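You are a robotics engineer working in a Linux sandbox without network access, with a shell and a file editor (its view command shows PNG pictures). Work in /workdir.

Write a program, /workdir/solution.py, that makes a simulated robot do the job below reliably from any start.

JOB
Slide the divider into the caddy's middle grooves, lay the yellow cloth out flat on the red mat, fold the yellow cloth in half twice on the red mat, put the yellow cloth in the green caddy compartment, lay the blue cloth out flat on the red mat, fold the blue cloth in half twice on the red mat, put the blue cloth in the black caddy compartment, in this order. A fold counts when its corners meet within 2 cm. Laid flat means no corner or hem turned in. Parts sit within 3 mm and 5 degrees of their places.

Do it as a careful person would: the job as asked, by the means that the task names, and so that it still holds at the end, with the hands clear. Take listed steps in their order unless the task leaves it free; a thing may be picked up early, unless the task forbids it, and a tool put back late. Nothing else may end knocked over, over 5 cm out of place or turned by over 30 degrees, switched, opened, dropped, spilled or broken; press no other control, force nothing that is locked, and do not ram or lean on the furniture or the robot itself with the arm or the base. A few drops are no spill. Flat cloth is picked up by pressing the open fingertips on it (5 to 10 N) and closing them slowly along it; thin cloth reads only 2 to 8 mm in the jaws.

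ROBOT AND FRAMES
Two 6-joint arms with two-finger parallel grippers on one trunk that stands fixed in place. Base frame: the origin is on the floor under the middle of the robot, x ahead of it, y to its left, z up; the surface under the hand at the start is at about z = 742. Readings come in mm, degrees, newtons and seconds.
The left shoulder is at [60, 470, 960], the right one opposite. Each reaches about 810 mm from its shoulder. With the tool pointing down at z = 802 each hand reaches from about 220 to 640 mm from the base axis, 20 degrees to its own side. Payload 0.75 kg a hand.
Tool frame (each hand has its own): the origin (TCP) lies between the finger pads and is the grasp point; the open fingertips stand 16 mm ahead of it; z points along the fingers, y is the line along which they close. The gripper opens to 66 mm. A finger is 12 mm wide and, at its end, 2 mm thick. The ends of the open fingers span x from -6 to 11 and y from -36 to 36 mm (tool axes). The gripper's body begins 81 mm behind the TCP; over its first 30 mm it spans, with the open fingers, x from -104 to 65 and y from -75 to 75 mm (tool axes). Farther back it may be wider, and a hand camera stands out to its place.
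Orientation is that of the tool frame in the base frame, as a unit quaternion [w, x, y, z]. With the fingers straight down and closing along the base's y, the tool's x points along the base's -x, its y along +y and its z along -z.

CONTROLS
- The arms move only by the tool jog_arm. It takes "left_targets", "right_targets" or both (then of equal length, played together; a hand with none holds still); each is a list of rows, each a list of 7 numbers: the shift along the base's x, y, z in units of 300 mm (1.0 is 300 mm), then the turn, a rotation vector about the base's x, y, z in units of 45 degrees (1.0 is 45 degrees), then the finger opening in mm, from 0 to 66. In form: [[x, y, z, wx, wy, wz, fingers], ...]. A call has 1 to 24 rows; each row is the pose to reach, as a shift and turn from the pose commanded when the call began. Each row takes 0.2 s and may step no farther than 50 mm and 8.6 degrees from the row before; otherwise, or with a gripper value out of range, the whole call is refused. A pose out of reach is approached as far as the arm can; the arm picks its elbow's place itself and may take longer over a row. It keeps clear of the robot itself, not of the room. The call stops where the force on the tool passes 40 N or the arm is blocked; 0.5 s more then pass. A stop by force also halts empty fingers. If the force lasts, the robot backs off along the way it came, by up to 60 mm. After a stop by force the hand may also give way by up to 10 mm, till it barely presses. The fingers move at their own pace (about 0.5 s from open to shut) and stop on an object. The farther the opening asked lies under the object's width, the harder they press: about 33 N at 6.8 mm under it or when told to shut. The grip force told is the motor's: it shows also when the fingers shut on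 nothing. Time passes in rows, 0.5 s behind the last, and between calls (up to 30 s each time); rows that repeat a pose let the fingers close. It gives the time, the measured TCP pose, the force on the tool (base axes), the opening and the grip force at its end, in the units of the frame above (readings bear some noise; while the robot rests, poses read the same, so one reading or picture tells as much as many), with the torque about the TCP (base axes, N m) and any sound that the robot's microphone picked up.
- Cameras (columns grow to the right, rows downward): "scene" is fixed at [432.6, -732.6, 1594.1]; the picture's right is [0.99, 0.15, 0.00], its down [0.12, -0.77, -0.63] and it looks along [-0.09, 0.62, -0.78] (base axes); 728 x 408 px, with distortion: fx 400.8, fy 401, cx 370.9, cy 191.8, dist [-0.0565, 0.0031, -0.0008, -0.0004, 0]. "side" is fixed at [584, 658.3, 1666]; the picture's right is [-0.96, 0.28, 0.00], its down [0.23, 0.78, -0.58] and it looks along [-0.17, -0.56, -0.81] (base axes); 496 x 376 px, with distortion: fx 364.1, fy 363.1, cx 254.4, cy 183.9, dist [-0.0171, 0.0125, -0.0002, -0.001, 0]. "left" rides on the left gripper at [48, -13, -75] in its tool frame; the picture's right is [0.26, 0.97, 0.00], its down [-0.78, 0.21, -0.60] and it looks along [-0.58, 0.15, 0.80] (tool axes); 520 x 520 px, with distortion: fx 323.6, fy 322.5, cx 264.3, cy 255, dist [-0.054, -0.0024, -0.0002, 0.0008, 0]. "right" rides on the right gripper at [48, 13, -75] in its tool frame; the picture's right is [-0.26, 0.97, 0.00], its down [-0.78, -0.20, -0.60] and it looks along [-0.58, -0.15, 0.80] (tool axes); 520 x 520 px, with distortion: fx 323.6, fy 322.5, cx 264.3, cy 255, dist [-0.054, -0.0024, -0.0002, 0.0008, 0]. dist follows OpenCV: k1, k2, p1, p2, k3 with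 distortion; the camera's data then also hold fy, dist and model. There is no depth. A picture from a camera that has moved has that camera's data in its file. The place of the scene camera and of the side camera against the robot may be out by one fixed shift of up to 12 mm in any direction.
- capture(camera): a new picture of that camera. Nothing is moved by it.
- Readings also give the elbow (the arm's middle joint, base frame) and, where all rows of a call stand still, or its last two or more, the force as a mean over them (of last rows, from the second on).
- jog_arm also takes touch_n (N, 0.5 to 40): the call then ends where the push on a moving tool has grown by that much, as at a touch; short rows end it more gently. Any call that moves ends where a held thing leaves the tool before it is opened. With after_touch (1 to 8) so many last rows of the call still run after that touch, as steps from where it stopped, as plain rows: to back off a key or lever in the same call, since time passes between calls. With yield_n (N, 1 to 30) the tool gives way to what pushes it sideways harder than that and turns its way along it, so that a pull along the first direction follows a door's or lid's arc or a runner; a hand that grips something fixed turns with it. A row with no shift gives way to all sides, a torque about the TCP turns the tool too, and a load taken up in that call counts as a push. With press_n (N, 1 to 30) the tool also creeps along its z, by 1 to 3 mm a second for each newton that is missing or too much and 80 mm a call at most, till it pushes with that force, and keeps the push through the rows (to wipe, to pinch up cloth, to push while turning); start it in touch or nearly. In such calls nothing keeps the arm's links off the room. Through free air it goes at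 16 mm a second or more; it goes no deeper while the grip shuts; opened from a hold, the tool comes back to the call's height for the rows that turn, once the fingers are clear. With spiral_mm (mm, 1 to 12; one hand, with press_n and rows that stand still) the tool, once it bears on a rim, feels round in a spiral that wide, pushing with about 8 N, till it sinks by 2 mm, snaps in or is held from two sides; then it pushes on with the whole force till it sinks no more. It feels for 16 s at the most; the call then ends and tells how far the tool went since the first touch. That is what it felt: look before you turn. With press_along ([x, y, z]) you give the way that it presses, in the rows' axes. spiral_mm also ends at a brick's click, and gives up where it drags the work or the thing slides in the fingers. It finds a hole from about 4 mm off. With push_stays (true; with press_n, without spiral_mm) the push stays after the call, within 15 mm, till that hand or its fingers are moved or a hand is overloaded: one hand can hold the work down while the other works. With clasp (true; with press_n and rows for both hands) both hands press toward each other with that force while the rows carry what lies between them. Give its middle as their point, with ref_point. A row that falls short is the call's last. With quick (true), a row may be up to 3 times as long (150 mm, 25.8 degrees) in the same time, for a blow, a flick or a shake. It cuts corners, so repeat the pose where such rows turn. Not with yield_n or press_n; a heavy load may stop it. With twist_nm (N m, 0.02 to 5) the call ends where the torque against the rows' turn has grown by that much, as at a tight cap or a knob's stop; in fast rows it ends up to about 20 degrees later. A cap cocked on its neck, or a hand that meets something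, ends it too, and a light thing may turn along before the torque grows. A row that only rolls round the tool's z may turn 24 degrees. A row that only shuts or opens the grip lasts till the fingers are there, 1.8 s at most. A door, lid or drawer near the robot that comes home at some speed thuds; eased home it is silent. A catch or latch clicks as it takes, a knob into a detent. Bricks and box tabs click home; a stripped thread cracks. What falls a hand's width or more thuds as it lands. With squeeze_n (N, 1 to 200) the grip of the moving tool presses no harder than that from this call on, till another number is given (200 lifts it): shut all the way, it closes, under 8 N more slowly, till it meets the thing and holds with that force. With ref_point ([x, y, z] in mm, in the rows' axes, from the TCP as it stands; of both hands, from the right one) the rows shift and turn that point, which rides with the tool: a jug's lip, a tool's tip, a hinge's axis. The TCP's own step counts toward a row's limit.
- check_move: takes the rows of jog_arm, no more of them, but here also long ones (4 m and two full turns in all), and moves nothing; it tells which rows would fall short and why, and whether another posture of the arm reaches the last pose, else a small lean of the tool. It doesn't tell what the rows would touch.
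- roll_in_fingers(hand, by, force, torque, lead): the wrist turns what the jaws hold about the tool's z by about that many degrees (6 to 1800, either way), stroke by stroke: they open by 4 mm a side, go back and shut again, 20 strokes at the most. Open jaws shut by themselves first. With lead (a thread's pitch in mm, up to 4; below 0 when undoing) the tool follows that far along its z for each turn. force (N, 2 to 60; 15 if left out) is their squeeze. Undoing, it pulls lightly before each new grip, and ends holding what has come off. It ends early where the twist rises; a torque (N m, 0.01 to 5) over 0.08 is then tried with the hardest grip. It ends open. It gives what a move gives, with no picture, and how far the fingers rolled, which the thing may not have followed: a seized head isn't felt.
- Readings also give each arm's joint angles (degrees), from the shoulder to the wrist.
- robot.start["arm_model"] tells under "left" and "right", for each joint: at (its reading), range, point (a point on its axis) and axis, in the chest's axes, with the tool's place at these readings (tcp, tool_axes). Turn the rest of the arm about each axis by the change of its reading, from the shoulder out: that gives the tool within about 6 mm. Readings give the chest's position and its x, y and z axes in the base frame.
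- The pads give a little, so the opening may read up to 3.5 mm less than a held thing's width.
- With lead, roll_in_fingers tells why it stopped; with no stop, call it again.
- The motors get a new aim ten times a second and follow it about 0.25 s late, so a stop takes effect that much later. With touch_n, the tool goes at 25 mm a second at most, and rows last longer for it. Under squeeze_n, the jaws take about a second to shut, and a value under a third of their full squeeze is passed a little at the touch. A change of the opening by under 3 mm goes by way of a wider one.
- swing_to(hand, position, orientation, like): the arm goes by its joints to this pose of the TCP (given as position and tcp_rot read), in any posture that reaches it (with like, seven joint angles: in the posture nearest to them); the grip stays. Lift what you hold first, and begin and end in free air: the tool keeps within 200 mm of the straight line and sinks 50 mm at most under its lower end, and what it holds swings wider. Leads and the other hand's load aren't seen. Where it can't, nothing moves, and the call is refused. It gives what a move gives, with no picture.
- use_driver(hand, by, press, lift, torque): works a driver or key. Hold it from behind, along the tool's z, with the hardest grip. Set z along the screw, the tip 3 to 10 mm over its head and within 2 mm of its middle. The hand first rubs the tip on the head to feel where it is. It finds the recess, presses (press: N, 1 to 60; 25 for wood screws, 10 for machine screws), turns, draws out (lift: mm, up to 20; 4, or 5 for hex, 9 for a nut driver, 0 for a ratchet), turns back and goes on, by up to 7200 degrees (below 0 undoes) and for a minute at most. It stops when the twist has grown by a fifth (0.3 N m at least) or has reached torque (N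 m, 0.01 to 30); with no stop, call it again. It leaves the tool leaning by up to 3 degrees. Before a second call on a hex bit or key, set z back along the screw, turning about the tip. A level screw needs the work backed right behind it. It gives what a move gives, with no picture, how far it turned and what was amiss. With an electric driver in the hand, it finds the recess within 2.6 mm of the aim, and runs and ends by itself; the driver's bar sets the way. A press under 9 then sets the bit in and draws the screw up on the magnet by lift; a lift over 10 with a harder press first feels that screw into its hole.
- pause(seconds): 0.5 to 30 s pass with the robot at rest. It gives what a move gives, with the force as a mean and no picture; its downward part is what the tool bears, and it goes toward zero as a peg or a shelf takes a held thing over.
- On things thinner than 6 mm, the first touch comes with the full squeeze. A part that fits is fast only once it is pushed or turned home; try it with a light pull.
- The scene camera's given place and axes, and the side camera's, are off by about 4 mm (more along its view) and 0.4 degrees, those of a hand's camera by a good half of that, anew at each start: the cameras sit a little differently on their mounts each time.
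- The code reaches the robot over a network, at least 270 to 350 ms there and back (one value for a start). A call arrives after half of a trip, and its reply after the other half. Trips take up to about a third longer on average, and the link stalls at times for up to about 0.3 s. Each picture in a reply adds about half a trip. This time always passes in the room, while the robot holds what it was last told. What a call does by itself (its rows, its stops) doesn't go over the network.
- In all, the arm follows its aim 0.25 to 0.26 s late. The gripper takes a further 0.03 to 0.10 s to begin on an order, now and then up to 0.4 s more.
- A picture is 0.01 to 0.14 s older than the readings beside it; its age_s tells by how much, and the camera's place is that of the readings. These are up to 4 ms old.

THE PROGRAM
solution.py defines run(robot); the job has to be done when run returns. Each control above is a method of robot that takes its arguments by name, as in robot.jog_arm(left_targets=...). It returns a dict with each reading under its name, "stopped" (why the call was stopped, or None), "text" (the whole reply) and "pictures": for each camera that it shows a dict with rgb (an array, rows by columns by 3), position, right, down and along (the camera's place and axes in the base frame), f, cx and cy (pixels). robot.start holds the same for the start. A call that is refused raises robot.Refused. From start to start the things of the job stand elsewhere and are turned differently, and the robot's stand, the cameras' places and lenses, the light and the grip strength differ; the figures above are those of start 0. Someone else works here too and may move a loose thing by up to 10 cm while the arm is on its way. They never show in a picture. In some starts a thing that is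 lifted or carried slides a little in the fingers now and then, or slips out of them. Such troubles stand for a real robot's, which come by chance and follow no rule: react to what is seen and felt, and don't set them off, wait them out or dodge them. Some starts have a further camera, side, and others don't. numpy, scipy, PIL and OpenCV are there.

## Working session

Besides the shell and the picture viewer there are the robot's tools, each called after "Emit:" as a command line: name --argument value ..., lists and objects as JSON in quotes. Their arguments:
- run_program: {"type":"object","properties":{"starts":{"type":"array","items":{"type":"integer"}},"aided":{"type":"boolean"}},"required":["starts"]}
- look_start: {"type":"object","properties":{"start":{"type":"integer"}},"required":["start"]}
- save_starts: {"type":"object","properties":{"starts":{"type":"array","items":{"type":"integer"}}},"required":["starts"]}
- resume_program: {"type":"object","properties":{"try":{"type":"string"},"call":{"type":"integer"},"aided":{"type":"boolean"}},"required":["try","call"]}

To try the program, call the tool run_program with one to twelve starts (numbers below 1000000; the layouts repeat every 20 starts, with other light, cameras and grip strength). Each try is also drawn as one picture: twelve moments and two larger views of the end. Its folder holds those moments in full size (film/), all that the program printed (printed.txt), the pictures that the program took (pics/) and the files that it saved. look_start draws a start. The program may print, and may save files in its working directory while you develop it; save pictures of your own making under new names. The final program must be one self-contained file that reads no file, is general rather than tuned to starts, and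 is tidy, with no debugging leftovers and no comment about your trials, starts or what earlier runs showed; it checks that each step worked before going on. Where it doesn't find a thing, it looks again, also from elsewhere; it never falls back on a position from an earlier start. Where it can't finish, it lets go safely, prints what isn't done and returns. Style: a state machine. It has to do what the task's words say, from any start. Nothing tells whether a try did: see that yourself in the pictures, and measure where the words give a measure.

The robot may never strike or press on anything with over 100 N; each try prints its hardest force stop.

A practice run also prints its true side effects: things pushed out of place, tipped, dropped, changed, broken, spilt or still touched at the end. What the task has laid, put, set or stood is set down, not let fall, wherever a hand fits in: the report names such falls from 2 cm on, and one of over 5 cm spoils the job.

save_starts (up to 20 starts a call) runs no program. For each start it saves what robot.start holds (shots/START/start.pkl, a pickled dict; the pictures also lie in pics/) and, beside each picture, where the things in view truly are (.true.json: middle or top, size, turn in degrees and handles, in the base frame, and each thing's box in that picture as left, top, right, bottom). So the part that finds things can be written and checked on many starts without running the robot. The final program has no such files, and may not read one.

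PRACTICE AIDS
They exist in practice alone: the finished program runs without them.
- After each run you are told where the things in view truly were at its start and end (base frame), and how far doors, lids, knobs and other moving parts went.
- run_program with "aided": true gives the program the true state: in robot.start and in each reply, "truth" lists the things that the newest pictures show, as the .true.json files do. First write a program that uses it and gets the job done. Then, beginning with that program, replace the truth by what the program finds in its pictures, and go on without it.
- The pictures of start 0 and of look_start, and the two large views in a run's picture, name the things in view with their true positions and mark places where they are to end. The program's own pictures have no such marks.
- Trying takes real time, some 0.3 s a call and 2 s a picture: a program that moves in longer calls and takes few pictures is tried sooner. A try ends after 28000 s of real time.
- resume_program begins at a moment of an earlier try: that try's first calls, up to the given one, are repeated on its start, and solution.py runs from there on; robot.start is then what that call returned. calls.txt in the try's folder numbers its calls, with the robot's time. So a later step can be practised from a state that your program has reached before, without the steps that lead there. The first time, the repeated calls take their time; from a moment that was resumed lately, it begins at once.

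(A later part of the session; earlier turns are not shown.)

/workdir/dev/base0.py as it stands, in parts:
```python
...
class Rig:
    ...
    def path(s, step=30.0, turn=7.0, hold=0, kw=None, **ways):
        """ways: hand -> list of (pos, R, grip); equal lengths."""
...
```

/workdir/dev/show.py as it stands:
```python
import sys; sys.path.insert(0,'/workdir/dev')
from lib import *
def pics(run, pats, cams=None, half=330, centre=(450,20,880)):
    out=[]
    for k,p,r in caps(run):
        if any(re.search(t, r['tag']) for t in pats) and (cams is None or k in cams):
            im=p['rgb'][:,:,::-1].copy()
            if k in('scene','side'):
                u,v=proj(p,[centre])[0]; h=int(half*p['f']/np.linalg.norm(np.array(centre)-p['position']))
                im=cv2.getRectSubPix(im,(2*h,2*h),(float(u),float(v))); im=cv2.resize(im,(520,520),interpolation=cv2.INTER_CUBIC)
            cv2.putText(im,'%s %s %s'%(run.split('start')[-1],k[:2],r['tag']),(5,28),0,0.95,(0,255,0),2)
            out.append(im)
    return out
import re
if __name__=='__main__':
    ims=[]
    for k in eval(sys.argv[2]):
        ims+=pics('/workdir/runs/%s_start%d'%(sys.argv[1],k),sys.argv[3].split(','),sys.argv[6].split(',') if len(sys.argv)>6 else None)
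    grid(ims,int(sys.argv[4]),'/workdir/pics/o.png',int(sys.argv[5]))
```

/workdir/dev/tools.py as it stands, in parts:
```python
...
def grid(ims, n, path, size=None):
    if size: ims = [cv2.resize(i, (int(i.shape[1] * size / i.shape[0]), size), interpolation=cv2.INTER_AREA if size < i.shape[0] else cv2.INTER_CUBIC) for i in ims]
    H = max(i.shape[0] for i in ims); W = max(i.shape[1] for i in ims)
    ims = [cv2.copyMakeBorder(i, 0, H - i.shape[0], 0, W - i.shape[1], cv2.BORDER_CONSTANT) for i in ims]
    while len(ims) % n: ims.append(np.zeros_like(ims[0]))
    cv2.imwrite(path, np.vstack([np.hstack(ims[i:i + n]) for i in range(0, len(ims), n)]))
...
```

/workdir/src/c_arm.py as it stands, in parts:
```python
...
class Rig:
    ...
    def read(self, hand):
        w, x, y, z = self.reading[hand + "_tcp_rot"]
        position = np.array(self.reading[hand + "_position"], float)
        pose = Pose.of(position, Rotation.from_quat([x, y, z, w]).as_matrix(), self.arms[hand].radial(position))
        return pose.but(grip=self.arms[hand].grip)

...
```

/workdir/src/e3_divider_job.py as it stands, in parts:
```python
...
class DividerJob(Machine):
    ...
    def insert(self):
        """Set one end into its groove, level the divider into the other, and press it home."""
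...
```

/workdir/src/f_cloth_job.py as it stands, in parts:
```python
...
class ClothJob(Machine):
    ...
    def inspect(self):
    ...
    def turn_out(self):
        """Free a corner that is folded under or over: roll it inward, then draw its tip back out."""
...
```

View /workdir/pics/o.png

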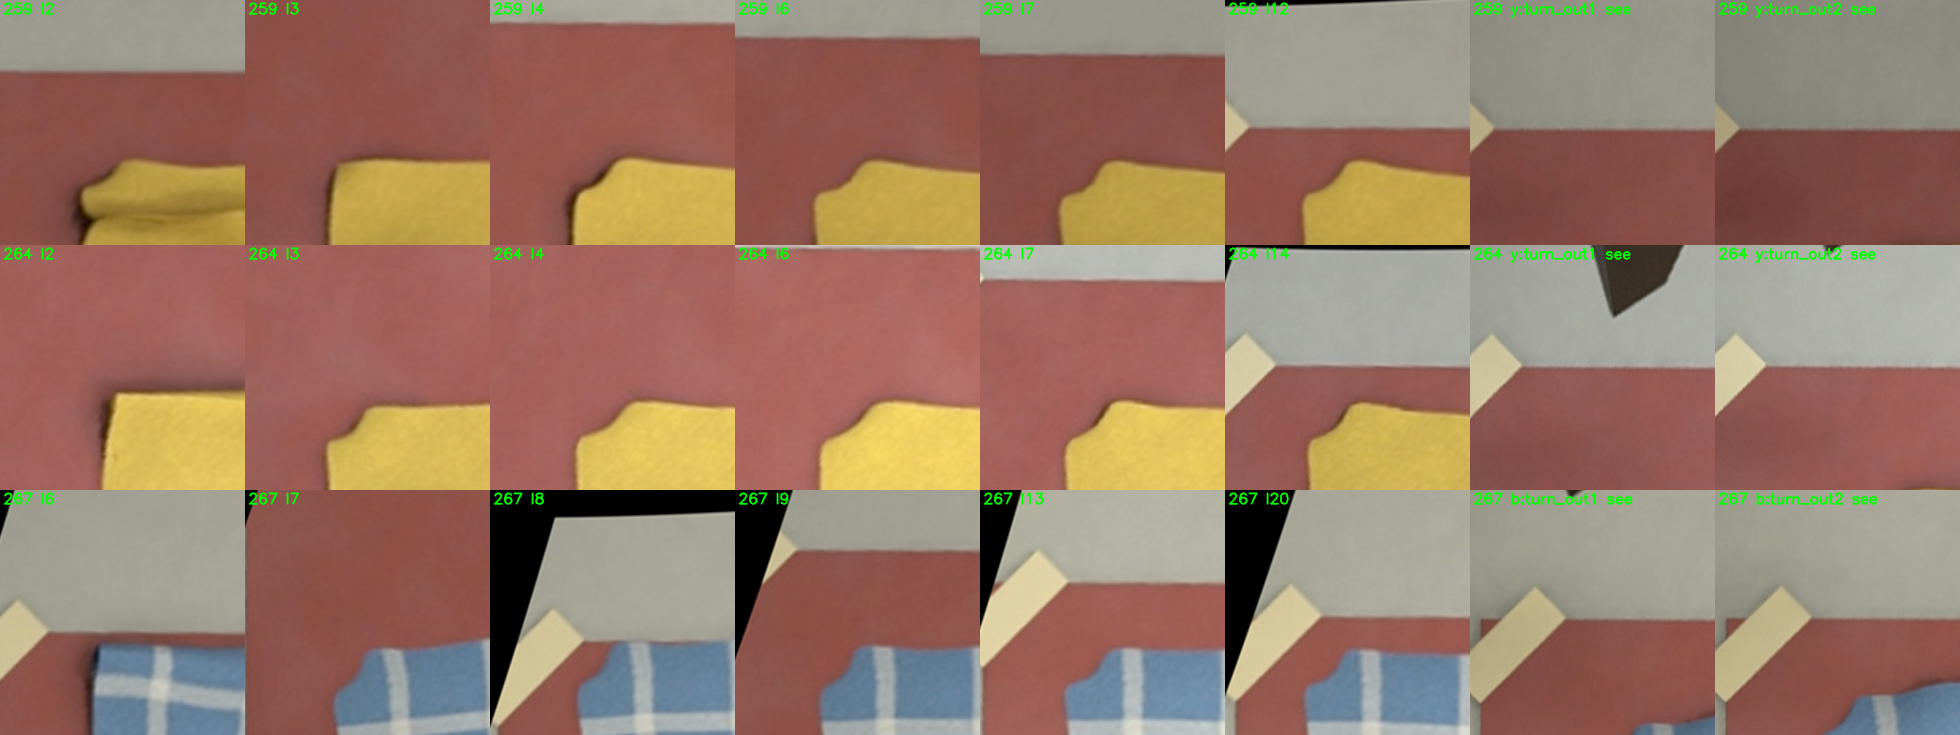

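```bash
cd /workdir/dev; python - <<'E'
import re,glob,numpy as np
for f in sorted(glob.glob('/workdir/runs/03[0-3]_start*/trace.txt')):
    tr=open(f).read()
    for m in re.finditer(r'== (.):turn_out(\d+) -> inspect.*?\((\d), \[(.*?)\]\)\n(?:.*\n)*?== .:inspect\d+ -> (\w+).* m(\d+) r\d+(@\d)?',tr):
        L=re.findall(r'%s:turn_out%s (sweep\S*) .*?tip\[(.*?)\] aim\[(.*?)\] yaw(\S+) lean\[(.*?)\] F\[(.*?)\]'%(m[1],m[2]),tr)
        P=[np.array(l[1].split(),float) for l in L]
        if len(P)<5: continue
        print(f[14:26],m[1],m[2],'corner',m[3],m[4].split(',')[int(m[3])],'->',m[5],m[6],m[7],'land err',(P[2]-np.array(L[2][2].split(),float)).round(0),'slide',(P[3]-P[2])[:2].round(0),'lift',(P[4]-P[3])[:2].round(0),'lean',L[3][4],'F',L[3][5])
E
rm -f ../pics/o.png; python - <<'E'
import sys; sys.path.insert(0,'/workdir/dev')
from show import *
R='/workdir/runs/033_start%d'
ims=pics(R%264,['b:check_once','b:check_twice','b:peel','b:take_tail2'],['right','scene'])+pics(R%258,['y:peel','y:take_tail7'],['right','scene'])+pics(R%262,['y:inspect([6-9]|1.)'],['right'])
print(len(ims)); grid(ims,6,'/workdir/pics/o.png',320)
E
```

```text
030_start224 b 1 corner 0 14.0 -> comb 8 @2 land err [-0. -1.  1.] slide [ 17. -14.] lift [-3.  1.] lean -1.  0. F -4.  6.  4.
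031_start234 b 1 corner 0 13.0 -> comb 7 @2 land err [ 1. -0.  0.] slide [ 14. -16.] lift [-2.  1.] lean -1.  0. F -4.  6.  3.
031_start236 y 1 corner 0 16.0 -> fold_once 5 @0 land err [ 1. -1.  1.] slide [ 17. -13.] lift [-1.  2.] lean -1.  0. F -4.  6.  5.
031_start243 y 1 corner 0 13.0 -> comb 12 @0 land err [0. 0. 1.] slide [ 20. -12.] lift [-3.  2.] lean -1.  1. F -2.  5.  4.
031_start243 y 2 corner 0 11.0 -> comb 12 @0 land err [ 1. -0.  1.] slide [ 19. -11.] lift [-2.  2.] lean -0.  1. F -3.  6.  3.
031_start243 y 3 corner 0 12.0 -> comb 9 @2 land err [1. 0. 0.] slide [ 22. -10.] lift [-4.  2.] lean -1.  1. F -2.  5.  3.
032_start251 y 1 corner 1  14.0 -> comb 7 @0 land err [ 2. -1.  1.] slide [20. 11.] lift [-2. -2.] lean -0. -1. F -4. -7.  4.
033_start259 y 1 corner 3  13.0 -> comb 13 @3 land err [ 4. -1.  5.] slide [ -9. -10.] lift [-24. -11.] lean 13. -6. F 14. -4.  6.
033_start259 y 2 corner 3  13.0 -> comb 13 @3 land err [4. 1. 3.] slide [-8. -9.] lift [-22. -10.] lean 13. -6. F 10. -1.  6.
033_start259 y 3 corner 3  13.0 -> comb 12 @3 land err [ 5. -1.  6.] slide [-8. -7.] lift [-23. -12.] lean 16. -7. F 13. -3.  7.
033_start264 y 1 corner 3  15.0 -> comb 14 @3 land err [ 4. -2.  3.] slide [ -9. -12.] lift [-20. -11.] lean  8. -3. F 10. -3.  6.
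033_start264 y 2 corner 3  13.0 -> comb 13 @3 land err [4. 3. 3.] slide [-10. -12.] lift [-22. -13.] lean 11. -4. F 11. -2.  5.
033_start264 y 3 corner 3  13.0 -> comb 13 @3 land err [4. 2. 4.] slide [-11. -13.] lift [-21. -10.] lean 13. -5. F 10. -2.  6.
033_start266 y 1 corner 1  13.0 -> fold_once 5 @2 land err [-0.  2.  0.] slide [20. 10.] lift [-3. -1.] lean -1. -0. F -4. -7.  4.
033_start266 b 1 corner 0 12.0 -> comb 9 @2 land err [ 2. -1.  1.] slide [ 18. -13.] lift [-1.  2.] lean -0.  1. F -4.  7.  2.
033_start267 b 1 corner 3  13.0 -> comb 14 @3 land err [4. 1. 1.] slide [-10. -13.] lift [-20. -10.] lean  6. -3. F  9. -2.  7.
033_start267 b 2 corner 3  14.0 -> comb 12 @3 land err [2. 1. 2.] slide [ -9. -11.] lift [-23. -13.] lean  7. -4. F 10. -2.  7.
033_start267 b 3 corner 3  12.0 -> comb 13 @3 land err [4. 0. 2.] slide [ -8. -10.] lift [-21. -11.] lean  9. -4. F 12. -2.  7.
033_start267 b 4 corner 1  11.0 -> fold_once 13 @3 land err [-0. -3.  1.] slide [19. 13.] lift [-1. -3.] lean -1. -1. F -4. -6.  4.
16
```

View /workdir/pics/o.png

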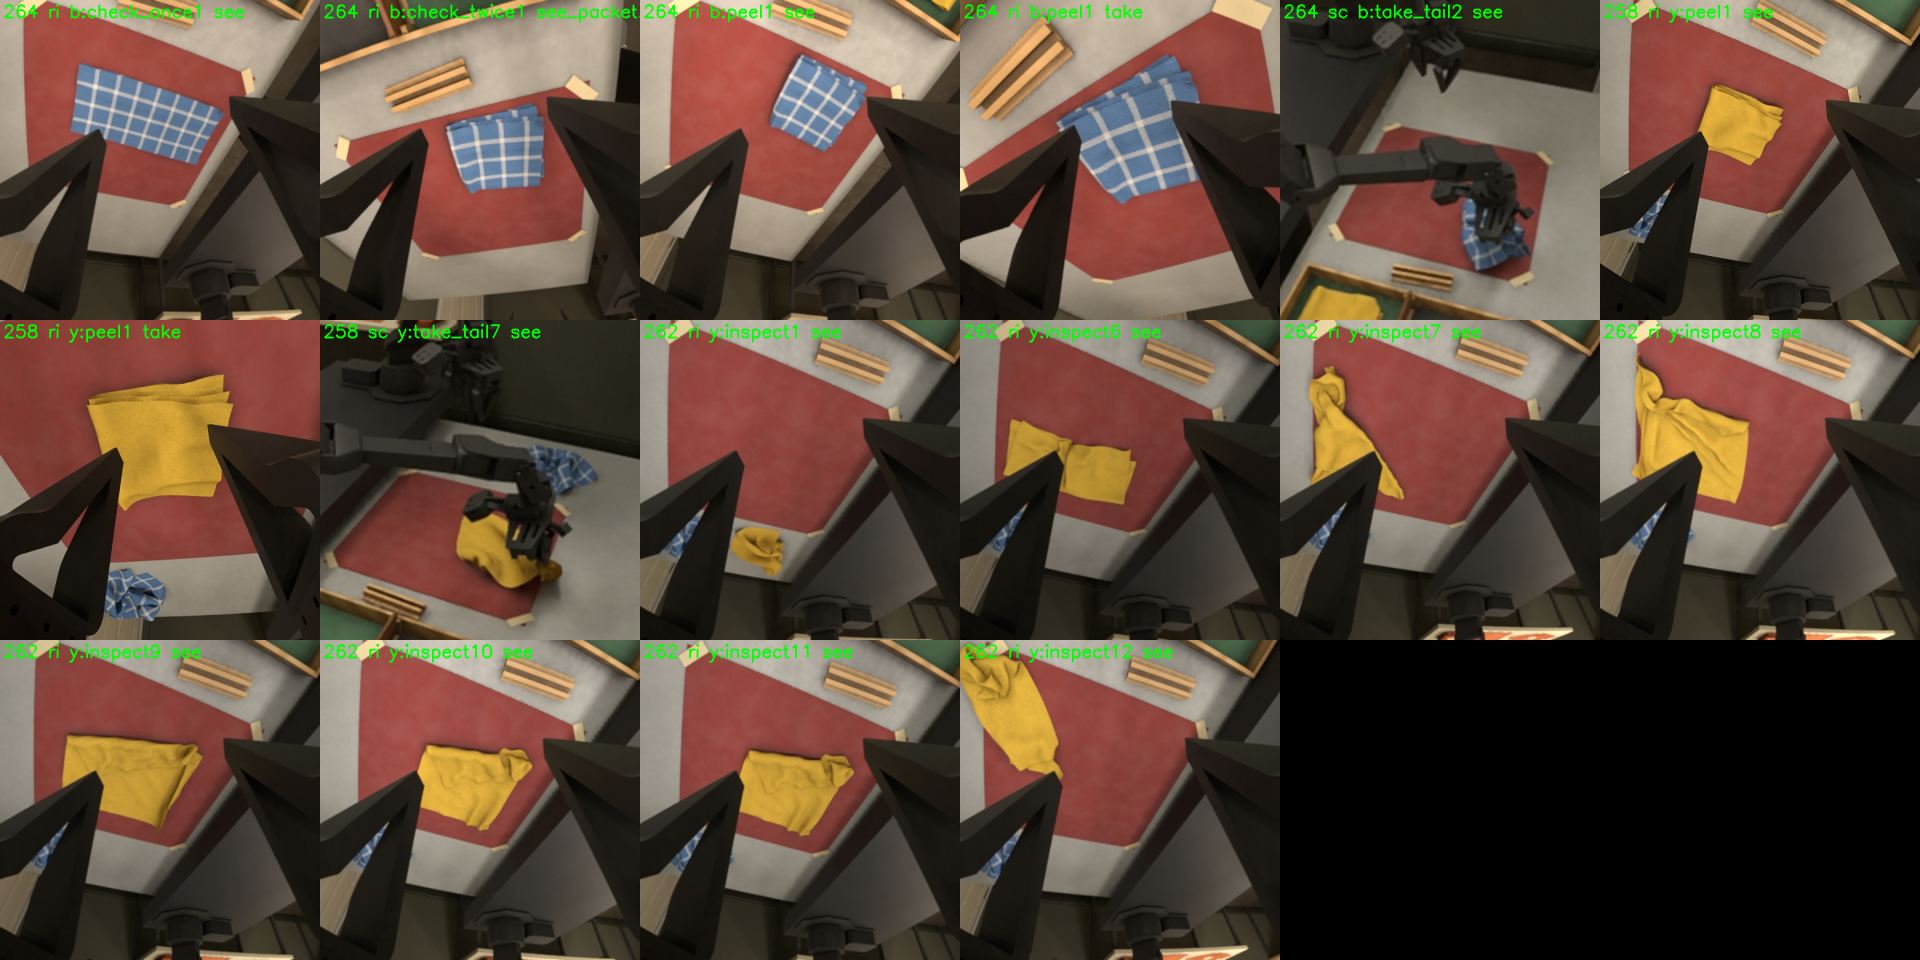

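```bash
cd /workdir; cp -r src /tmp/src_033; cat src/e2_machine.py src/g_job.py; ls dev/e2*.py; cat dev/e26.py | tail -45; sed -n '/^class Folded/,$p' src/d1_cloth_sight.py; cat dev/fl.sh; cat dev/fake_states.py | head -70
```

```text
# ---------------------------------------------------------------- state machines

class Machine:
    """States are methods that give the name of the next state; each may be entered only so often."""

    FIRST = None
    LIMITS = {}

    def work(self):
        """Gives whether the machine came to its goal."""
        self.visits = dict.fromkeys(self.LIMITS, 0)
        state = self.FIRST
        while state != "done":
            self.visits[state] += 1
            if self.visits[state] > self.LIMITS[state]:
                return False
            state = getattr(self, state)()
        return True


# ---------------------------------------------------------------- the whole job

class Job(Machine):
    FIRST = "find_mat"
    LIMITS = dict(find_mat=5, set_divider=1, stow_yellow=1, stow_blue=1, give_up=0)
    STEPS = dict(set_divider="sliding the divider into the caddy's middle grooves",
                 stow_yellow="laying out, folding and stowing the yellow cloth",
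                 stow_blue="laying out, folding and stowing the blue cloth")

    def __init__(self, rig):
        self.rig = rig
        self.mat = self.caddy = self.green_side = None
        self.to_do = dict(self.STEPS)

    def after(self, state, worked):
        if not worked:
            return "give_up"
        del self.to_do[state]
        return next(iter(self.to_do), "done")

    def find_mat(self):
        rig, attempt = self.rig, self.visits["find_mat"] - 1
        if attempt:
            rig.move({hand: Pose([380, side * (640 - 120 * attempt), 1060], -side * (45 + 15 * attempt))
                      for hand, side in SIDE.items()})
        mats = [find_mat(rig.picture(camera)) for camera in (HANDS if attempt > 1 else rig.fixed)]
        mats = [mat for mat in mats if mat]
        if not mats:
            return "find_mat"
        self.mat = Frame(np.mean([mat.origin for mat in mats], axis=0), np.mean([mat.yaw for mat in mats]))
        rig.calibrate(self.mat)
        return "set_divider"

    def set_divider(self):
        job = DividerJob(self.rig, self.mat)
        worked = job.work()
        self.caddy, self.green_side = job.caddy, job.green_side
        return self.after("set_divider", worked)

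    def stow_yellow(self):
        return self.after("stow_yellow", ClothJob(self.rig, self.mat, self.caddy, "yellow", self.green_side).work())

    def stow_blue(self):
        return self.after("stow_blue", ClothJob(self.rig, self.mat, self.caddy, "blue", -self.green_side).work())


def run(robot):
    rig = Rig(robot)
    job = Job(rig)
    try:
        job.work()
    except robot.Refused as refusal:
        print("A move was refused:", refusal)
    let_go(rig, [hand for hand in HANDS if rig.arms[hand].grip == 0], OPEN)
    for hand in HANDS:
        rig.park(hand)
    print("Not done: " + "; ".join(job.to_do.values()) if job.to_do else "The job is done.")
dev/e2.py
dev/e20.py
dev/e21.py
dev/e22.py
dev/e23.py
dev/e24.py
dev/e25.py
dev/e26.py
dev/e27.py
_tidy = ClothJob.is_tidy
def is_tidy(self, tip, floor):
    t = Folded(self.chart).tips
    self.rig.robot.tag = ' corner %d %.0f ' % (tip, floor + 5) + ' '.join('%.1f' % v for v in t.ravel())
    out = _tidy(self, tip, floor); self.rig.robot.tag = ''
    return out
ClothJob.is_tidy = is_tidy
_stowed = ClothJob.check_stowed
def check_stowed(self):
    _stowed(self)
    return 'done'
ClothJob.check_stowed = check_stowed
ClothJob.LIMITS.update(peel=0, take_packet=2)
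_init = ClothJob.__init__
ClothJob.__init__ = lambda self, rig, mat, caddy, colour, side: _init(self, rig, mat, caddy, colour, side if colour == 'yellow' else -side)
_td = touch_down
def touch_down(rig, poses, *a):
    out = _td(rig, poses, *a)
    if re.search('fold_twice|packet', STATE[0]): snap(rig, list(poses), 'landed')
    return out
_follow = Sling.follow
def follow(self, pairs, step, rest=0):
    out = _follow(self, pairs, step, rest)
    if 'neighbour' in STATE[0]: snap(self.rig, ['scene'], 'hang')
    return out
Sling.follow = follow
_pinch = pinch
def pinch(rig, poses, shifts=None, press=7):
    out = _pinch(rig, poses, shifts, press)
    say('PINCH', STATE[0], out, [(h, rig.opening(h), rig.squeeze(h), (rig.pose(h).tip - poses[h].tip).round(1).tolist()) for h in poses])
    if re.search('twice|packet', STATE[0]): snap(rig, list(poses), 'shut')
    return out
def experiment(robot):
    global CLOCK, K; CLOCK = 370; K = start_number(robot) % 12
    V.update(zip(('opening', 'depth', 'lean', 'high', 'inward'), [(40, -1.5, 7, 36, 0), (40, -4, 7, 36, 0), (48, -3, 7, 36, 0), (40, -2, 7, 70, 30), (34, -2, 7, 70, 30), (40, -3, 0, 36, 0)][K % 6]))
    Job.STEPS = {k: Job.STEPS[k] for k in ('set_divider', 'stow_blue' if K < 4 else 'stow_yellow')}
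    _run(robot)
class Folded:
    """A folded cloth's four tips, numbered like a Quad's corners, and the middles of its edges."""

    def __init__(self, chart):
        points, free = chart.outline()
        (x, y), self.size, angle = cv2.minAreaRect(points.astype(np.float32))
        ways = [toward(wrap(angle, 90) + 135 + 90 * k) for k in range(4)]
        places = [int(np.argmax(points @ way)) for way in ways]
        self.tips = points[places]
        self.sides = np.linalg.norm(np.roll(self.tips, -1, axis=0) - self.tips, axis=1)
        self.middles, self.inwards, self.bulges = [], [], []
        for start, end in zip(places, np.roll(places, -1)):
            edge = np.roll(points, -start, axis=0)[:(end - start) % len(points) + 1]
            along = unit(edge[-1] - edge[0])
            self.middles.append(edge[np.argmin(np.abs((edge - (edge[0] + edge[-1]) / 2) @ along))])
            self.inwards.append(left_of(along))
            self.bulges.append(float(np.abs((edge - edge[0]) @ left_of(along)).max()))
        self.free = float(free.mean())

    def top_corner(self, view, tip, z):
        """The way from a tip to the corner of the top layer, whose hems are the innermost in a close view."""
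        along = unit(self.tips[(tip + 1) % 4] - self.tips[tip] + left_of(self.tips[tip] - self.tips[tip - 1]))
        ways, depths = np.array([left_of(along), along]), np.zeros(2)
        for k in (0, 1, 0):
            start = 18 + depths[1 - k]
            depths[k] = max([0] + hems_in(view, at(self.tips[tip], z), ways[1 - k], ways[k], np.arange(start, start + 50)))
        return depths @ ways


def hems_in(view, tip, along, inward, runs):
    """How far inside a tip the thin dark lines begin that run along an edge of the cloth."""
    depths = np.arange(-16, 64, 0.5)
    spots = tip + runs[:, None, None] * at(along, 0) + depths[:, None] * at(inward, 0)
    pixels = view.project(spots.reshape(-1, 3)).reshape(len(runs), -1, 2)
    light = np.log(view.sample(view.rgb.max(axis=2) * view.clear, pixels) + 5)
    outer, inner, depths = light[:, :-8], light[:, 8:], depths[4:-4]
    dark = np.clip(10 * (np.minimum(outer, inner) - light[:, 4:-4]) - 2 * np.abs(outer - inner), -0.5, 1)
    found = []
    while True:
        totals = dark.copy()
        for k in range(1, len(runs)):
            totals[k] += ndimage.maximum_filter1d(totals[k - 1], 3)
        if totals[-1].max() < 0.48 * len(runs):
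            return found
        line = [depths[totals[-1].argmax()]]
        for row in totals[-2::-1]:
            line.insert(0, depths[np.where(np.abs(depths - line[0]) < 0.6, row, -np.inf).argmax()])
        dark[np.abs(depths - np.array(line)[:, None]) <= 2] = -0.2
        found.append(np.polyfit(runs, line, 1)[1])
python3 flow.py "$@" | sed -E 's/np.float64//g; s/np.int64//g; s/I[0-9]+\(([0-9]+)k [^)]*\)/I\1/g; s/ b\[[^]]*\]//g; s/check_once[0-9]+\([^)]*\)/co/g; s/hem([0-9]+)\(\[[^]]*\]\)/hem/g; s/D: find_mat1 find1 grasp1 carry1//; s/check_twice[0-9]+/ct/g; s/\(\(\[[^]]*\], [0-9.]+\)\)//g; s/tail[0-9]+\(\([^)]*, ([0-9]+)\)\)/t\1/g; s/(comb|turn_out)[0-9]+\(\(([0-9]), [^)]*\)\)/\1@\2/g; s/(draw|any|nb|sm|unroll|pull|bare_hem|fold_once|tidy|packet)[0-9]+/\1/g; s/\.0\b//g'
import sys; sys.path.insert(0,'/workdir/dev')
import fake, os, re
for i in map(int, sys.argv[1:]):
    d='/tmp/fake_start%d'%i; os.makedirs(d,exist_ok=True); os.chdir(d)
    if os.path.exists('trace.txt'): os.remove('trace.txt')
    g={'__name__':'solution'}; exec(compile(open('/workdir/solution.py').read(),'/workdir/solution.py','exec'),g)
    np=g['np']; cv2=g['cv2']
    R=lambda x0,x1,y0,y1:[(x0,y0),(x1,y0),(x1,y1),(x0,y1)]
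    once=R(-130,166,-40,108) if i%3 else R(-110,38,-148,148)
    once=R(-122,174,-68,80)
    shapes={'inspect1':R(-150,-20,250,380),'take_any1':R(-150,-20,250,380),'take_tail1':[(220,130),(-60,0),(-80,-80),(-70,-105),(10,-130)],'take_tail2':[(220,130),(-40,0),(-50,-100),(50,-110)],'take_tail3':[(220,-130),(-60,0),(-90,100),(10,130)][::-1],'take_neighbour1':[(-120,-160),(90,40),(-120,240)],
      'inspect2':R(-70,200,-145,145),'smooth1':R(-70,200,-145,145),'inspect3':R(-124,140,-148,148),'inspect4':R(-100,176,-148,148),'inspect5':[(-124,-148),(172,-148),(172,133),(157,148),(-124,148)],'inspect6':[(-124,-148),(172,-148),(172,133),(157,148),(-124,148)],'turn_out1':[(-124,-148),(172,-148),(172,120),(144,148),(-124,148)],'inspect8':R(-124,172,-148,148),'fold_once1':R(-124,172,-148,148),'check_once1':once,'bare_hem1':once,'take_hem1':once,'fold_twice1':once,'take_crease1':once,'check_twice1':R(-82,66,-116,32),'peel1':R(-82,66,-116,32),'stow1':R(-82,66,-116,32),'check_twice2':R(-82,66,-116,32),'inspect7':R(-124,172,-148,148),'fold_once2':R(-124,172,-148,148),'check_once2':once,'bare_hem2':once,'take_hem2':once,'fold_twice2':once,'fetch1':R(-190,-10,-495,-305)}
    def init(c, mat, colour, views, z=0):
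        shapes.update({'check_stowed%d'%k:np.array(R(-75,75,-75,75))+mat.origin-[400,0]+[-108 if colour=='yellow' else 108,0] for k in range(9)}); c.mat = mat; m = np.zeros(c.HIGH - c.LOW, np.uint8); p=np.array(shapes.get(g['STATE'][0][2:],R(-82,66,-116,32) if re.search('check_twice|packet|peel',g['STATE'][0]) else R(0,10,0,10)))+[400,0]-mat.origin-c.LOW
        cv2.fillPoly(m,[p[:,::-1].round().astype(np.int32)],1); c.mask=m>0; c.bare = ~c.mask; c.area = c.mask.sum(); c.middle=mat.world(np.argwhere(c.mask).mean(axis=0) + c.LOW)
    g['Chart'].__init__=init
    cov=g['Chart'].covers; g['Chart'].covers=lambda c,xy: cov(c,xy)&('take_hem' not in g['STATE'][0])
    g['Colours'].is_shaded_mat=lambda c: c.bright>-1
    def work(j): j.caddy=g['Caddy']([*j.mat.world([5,-405]),0,0,0]); j.green_side=-1; return True
    g['DividerJob'].work=work; g['ClothJob'].LIMITS['search']=1
    op=g['Rig'].opening; g['Rig'].opening=lambda r,h: op(r,h)+('packet' in g['STATE'][0])
    tc=g['Folded'].top_corner; g['Folded'].top_corner=lambda f,v,k,z: 0*tc(f,v,k,z)+(f.tips.mean(0)-f.tips[k])*(0.15 if g['STATE'][0][-1]=='1' else 0)
    g['run'](fake.Fake(i)); print(); os.system('cut -c1-250 trace.txt | grep -E "%s"' % os.environ.get('G','==|Error'))
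```

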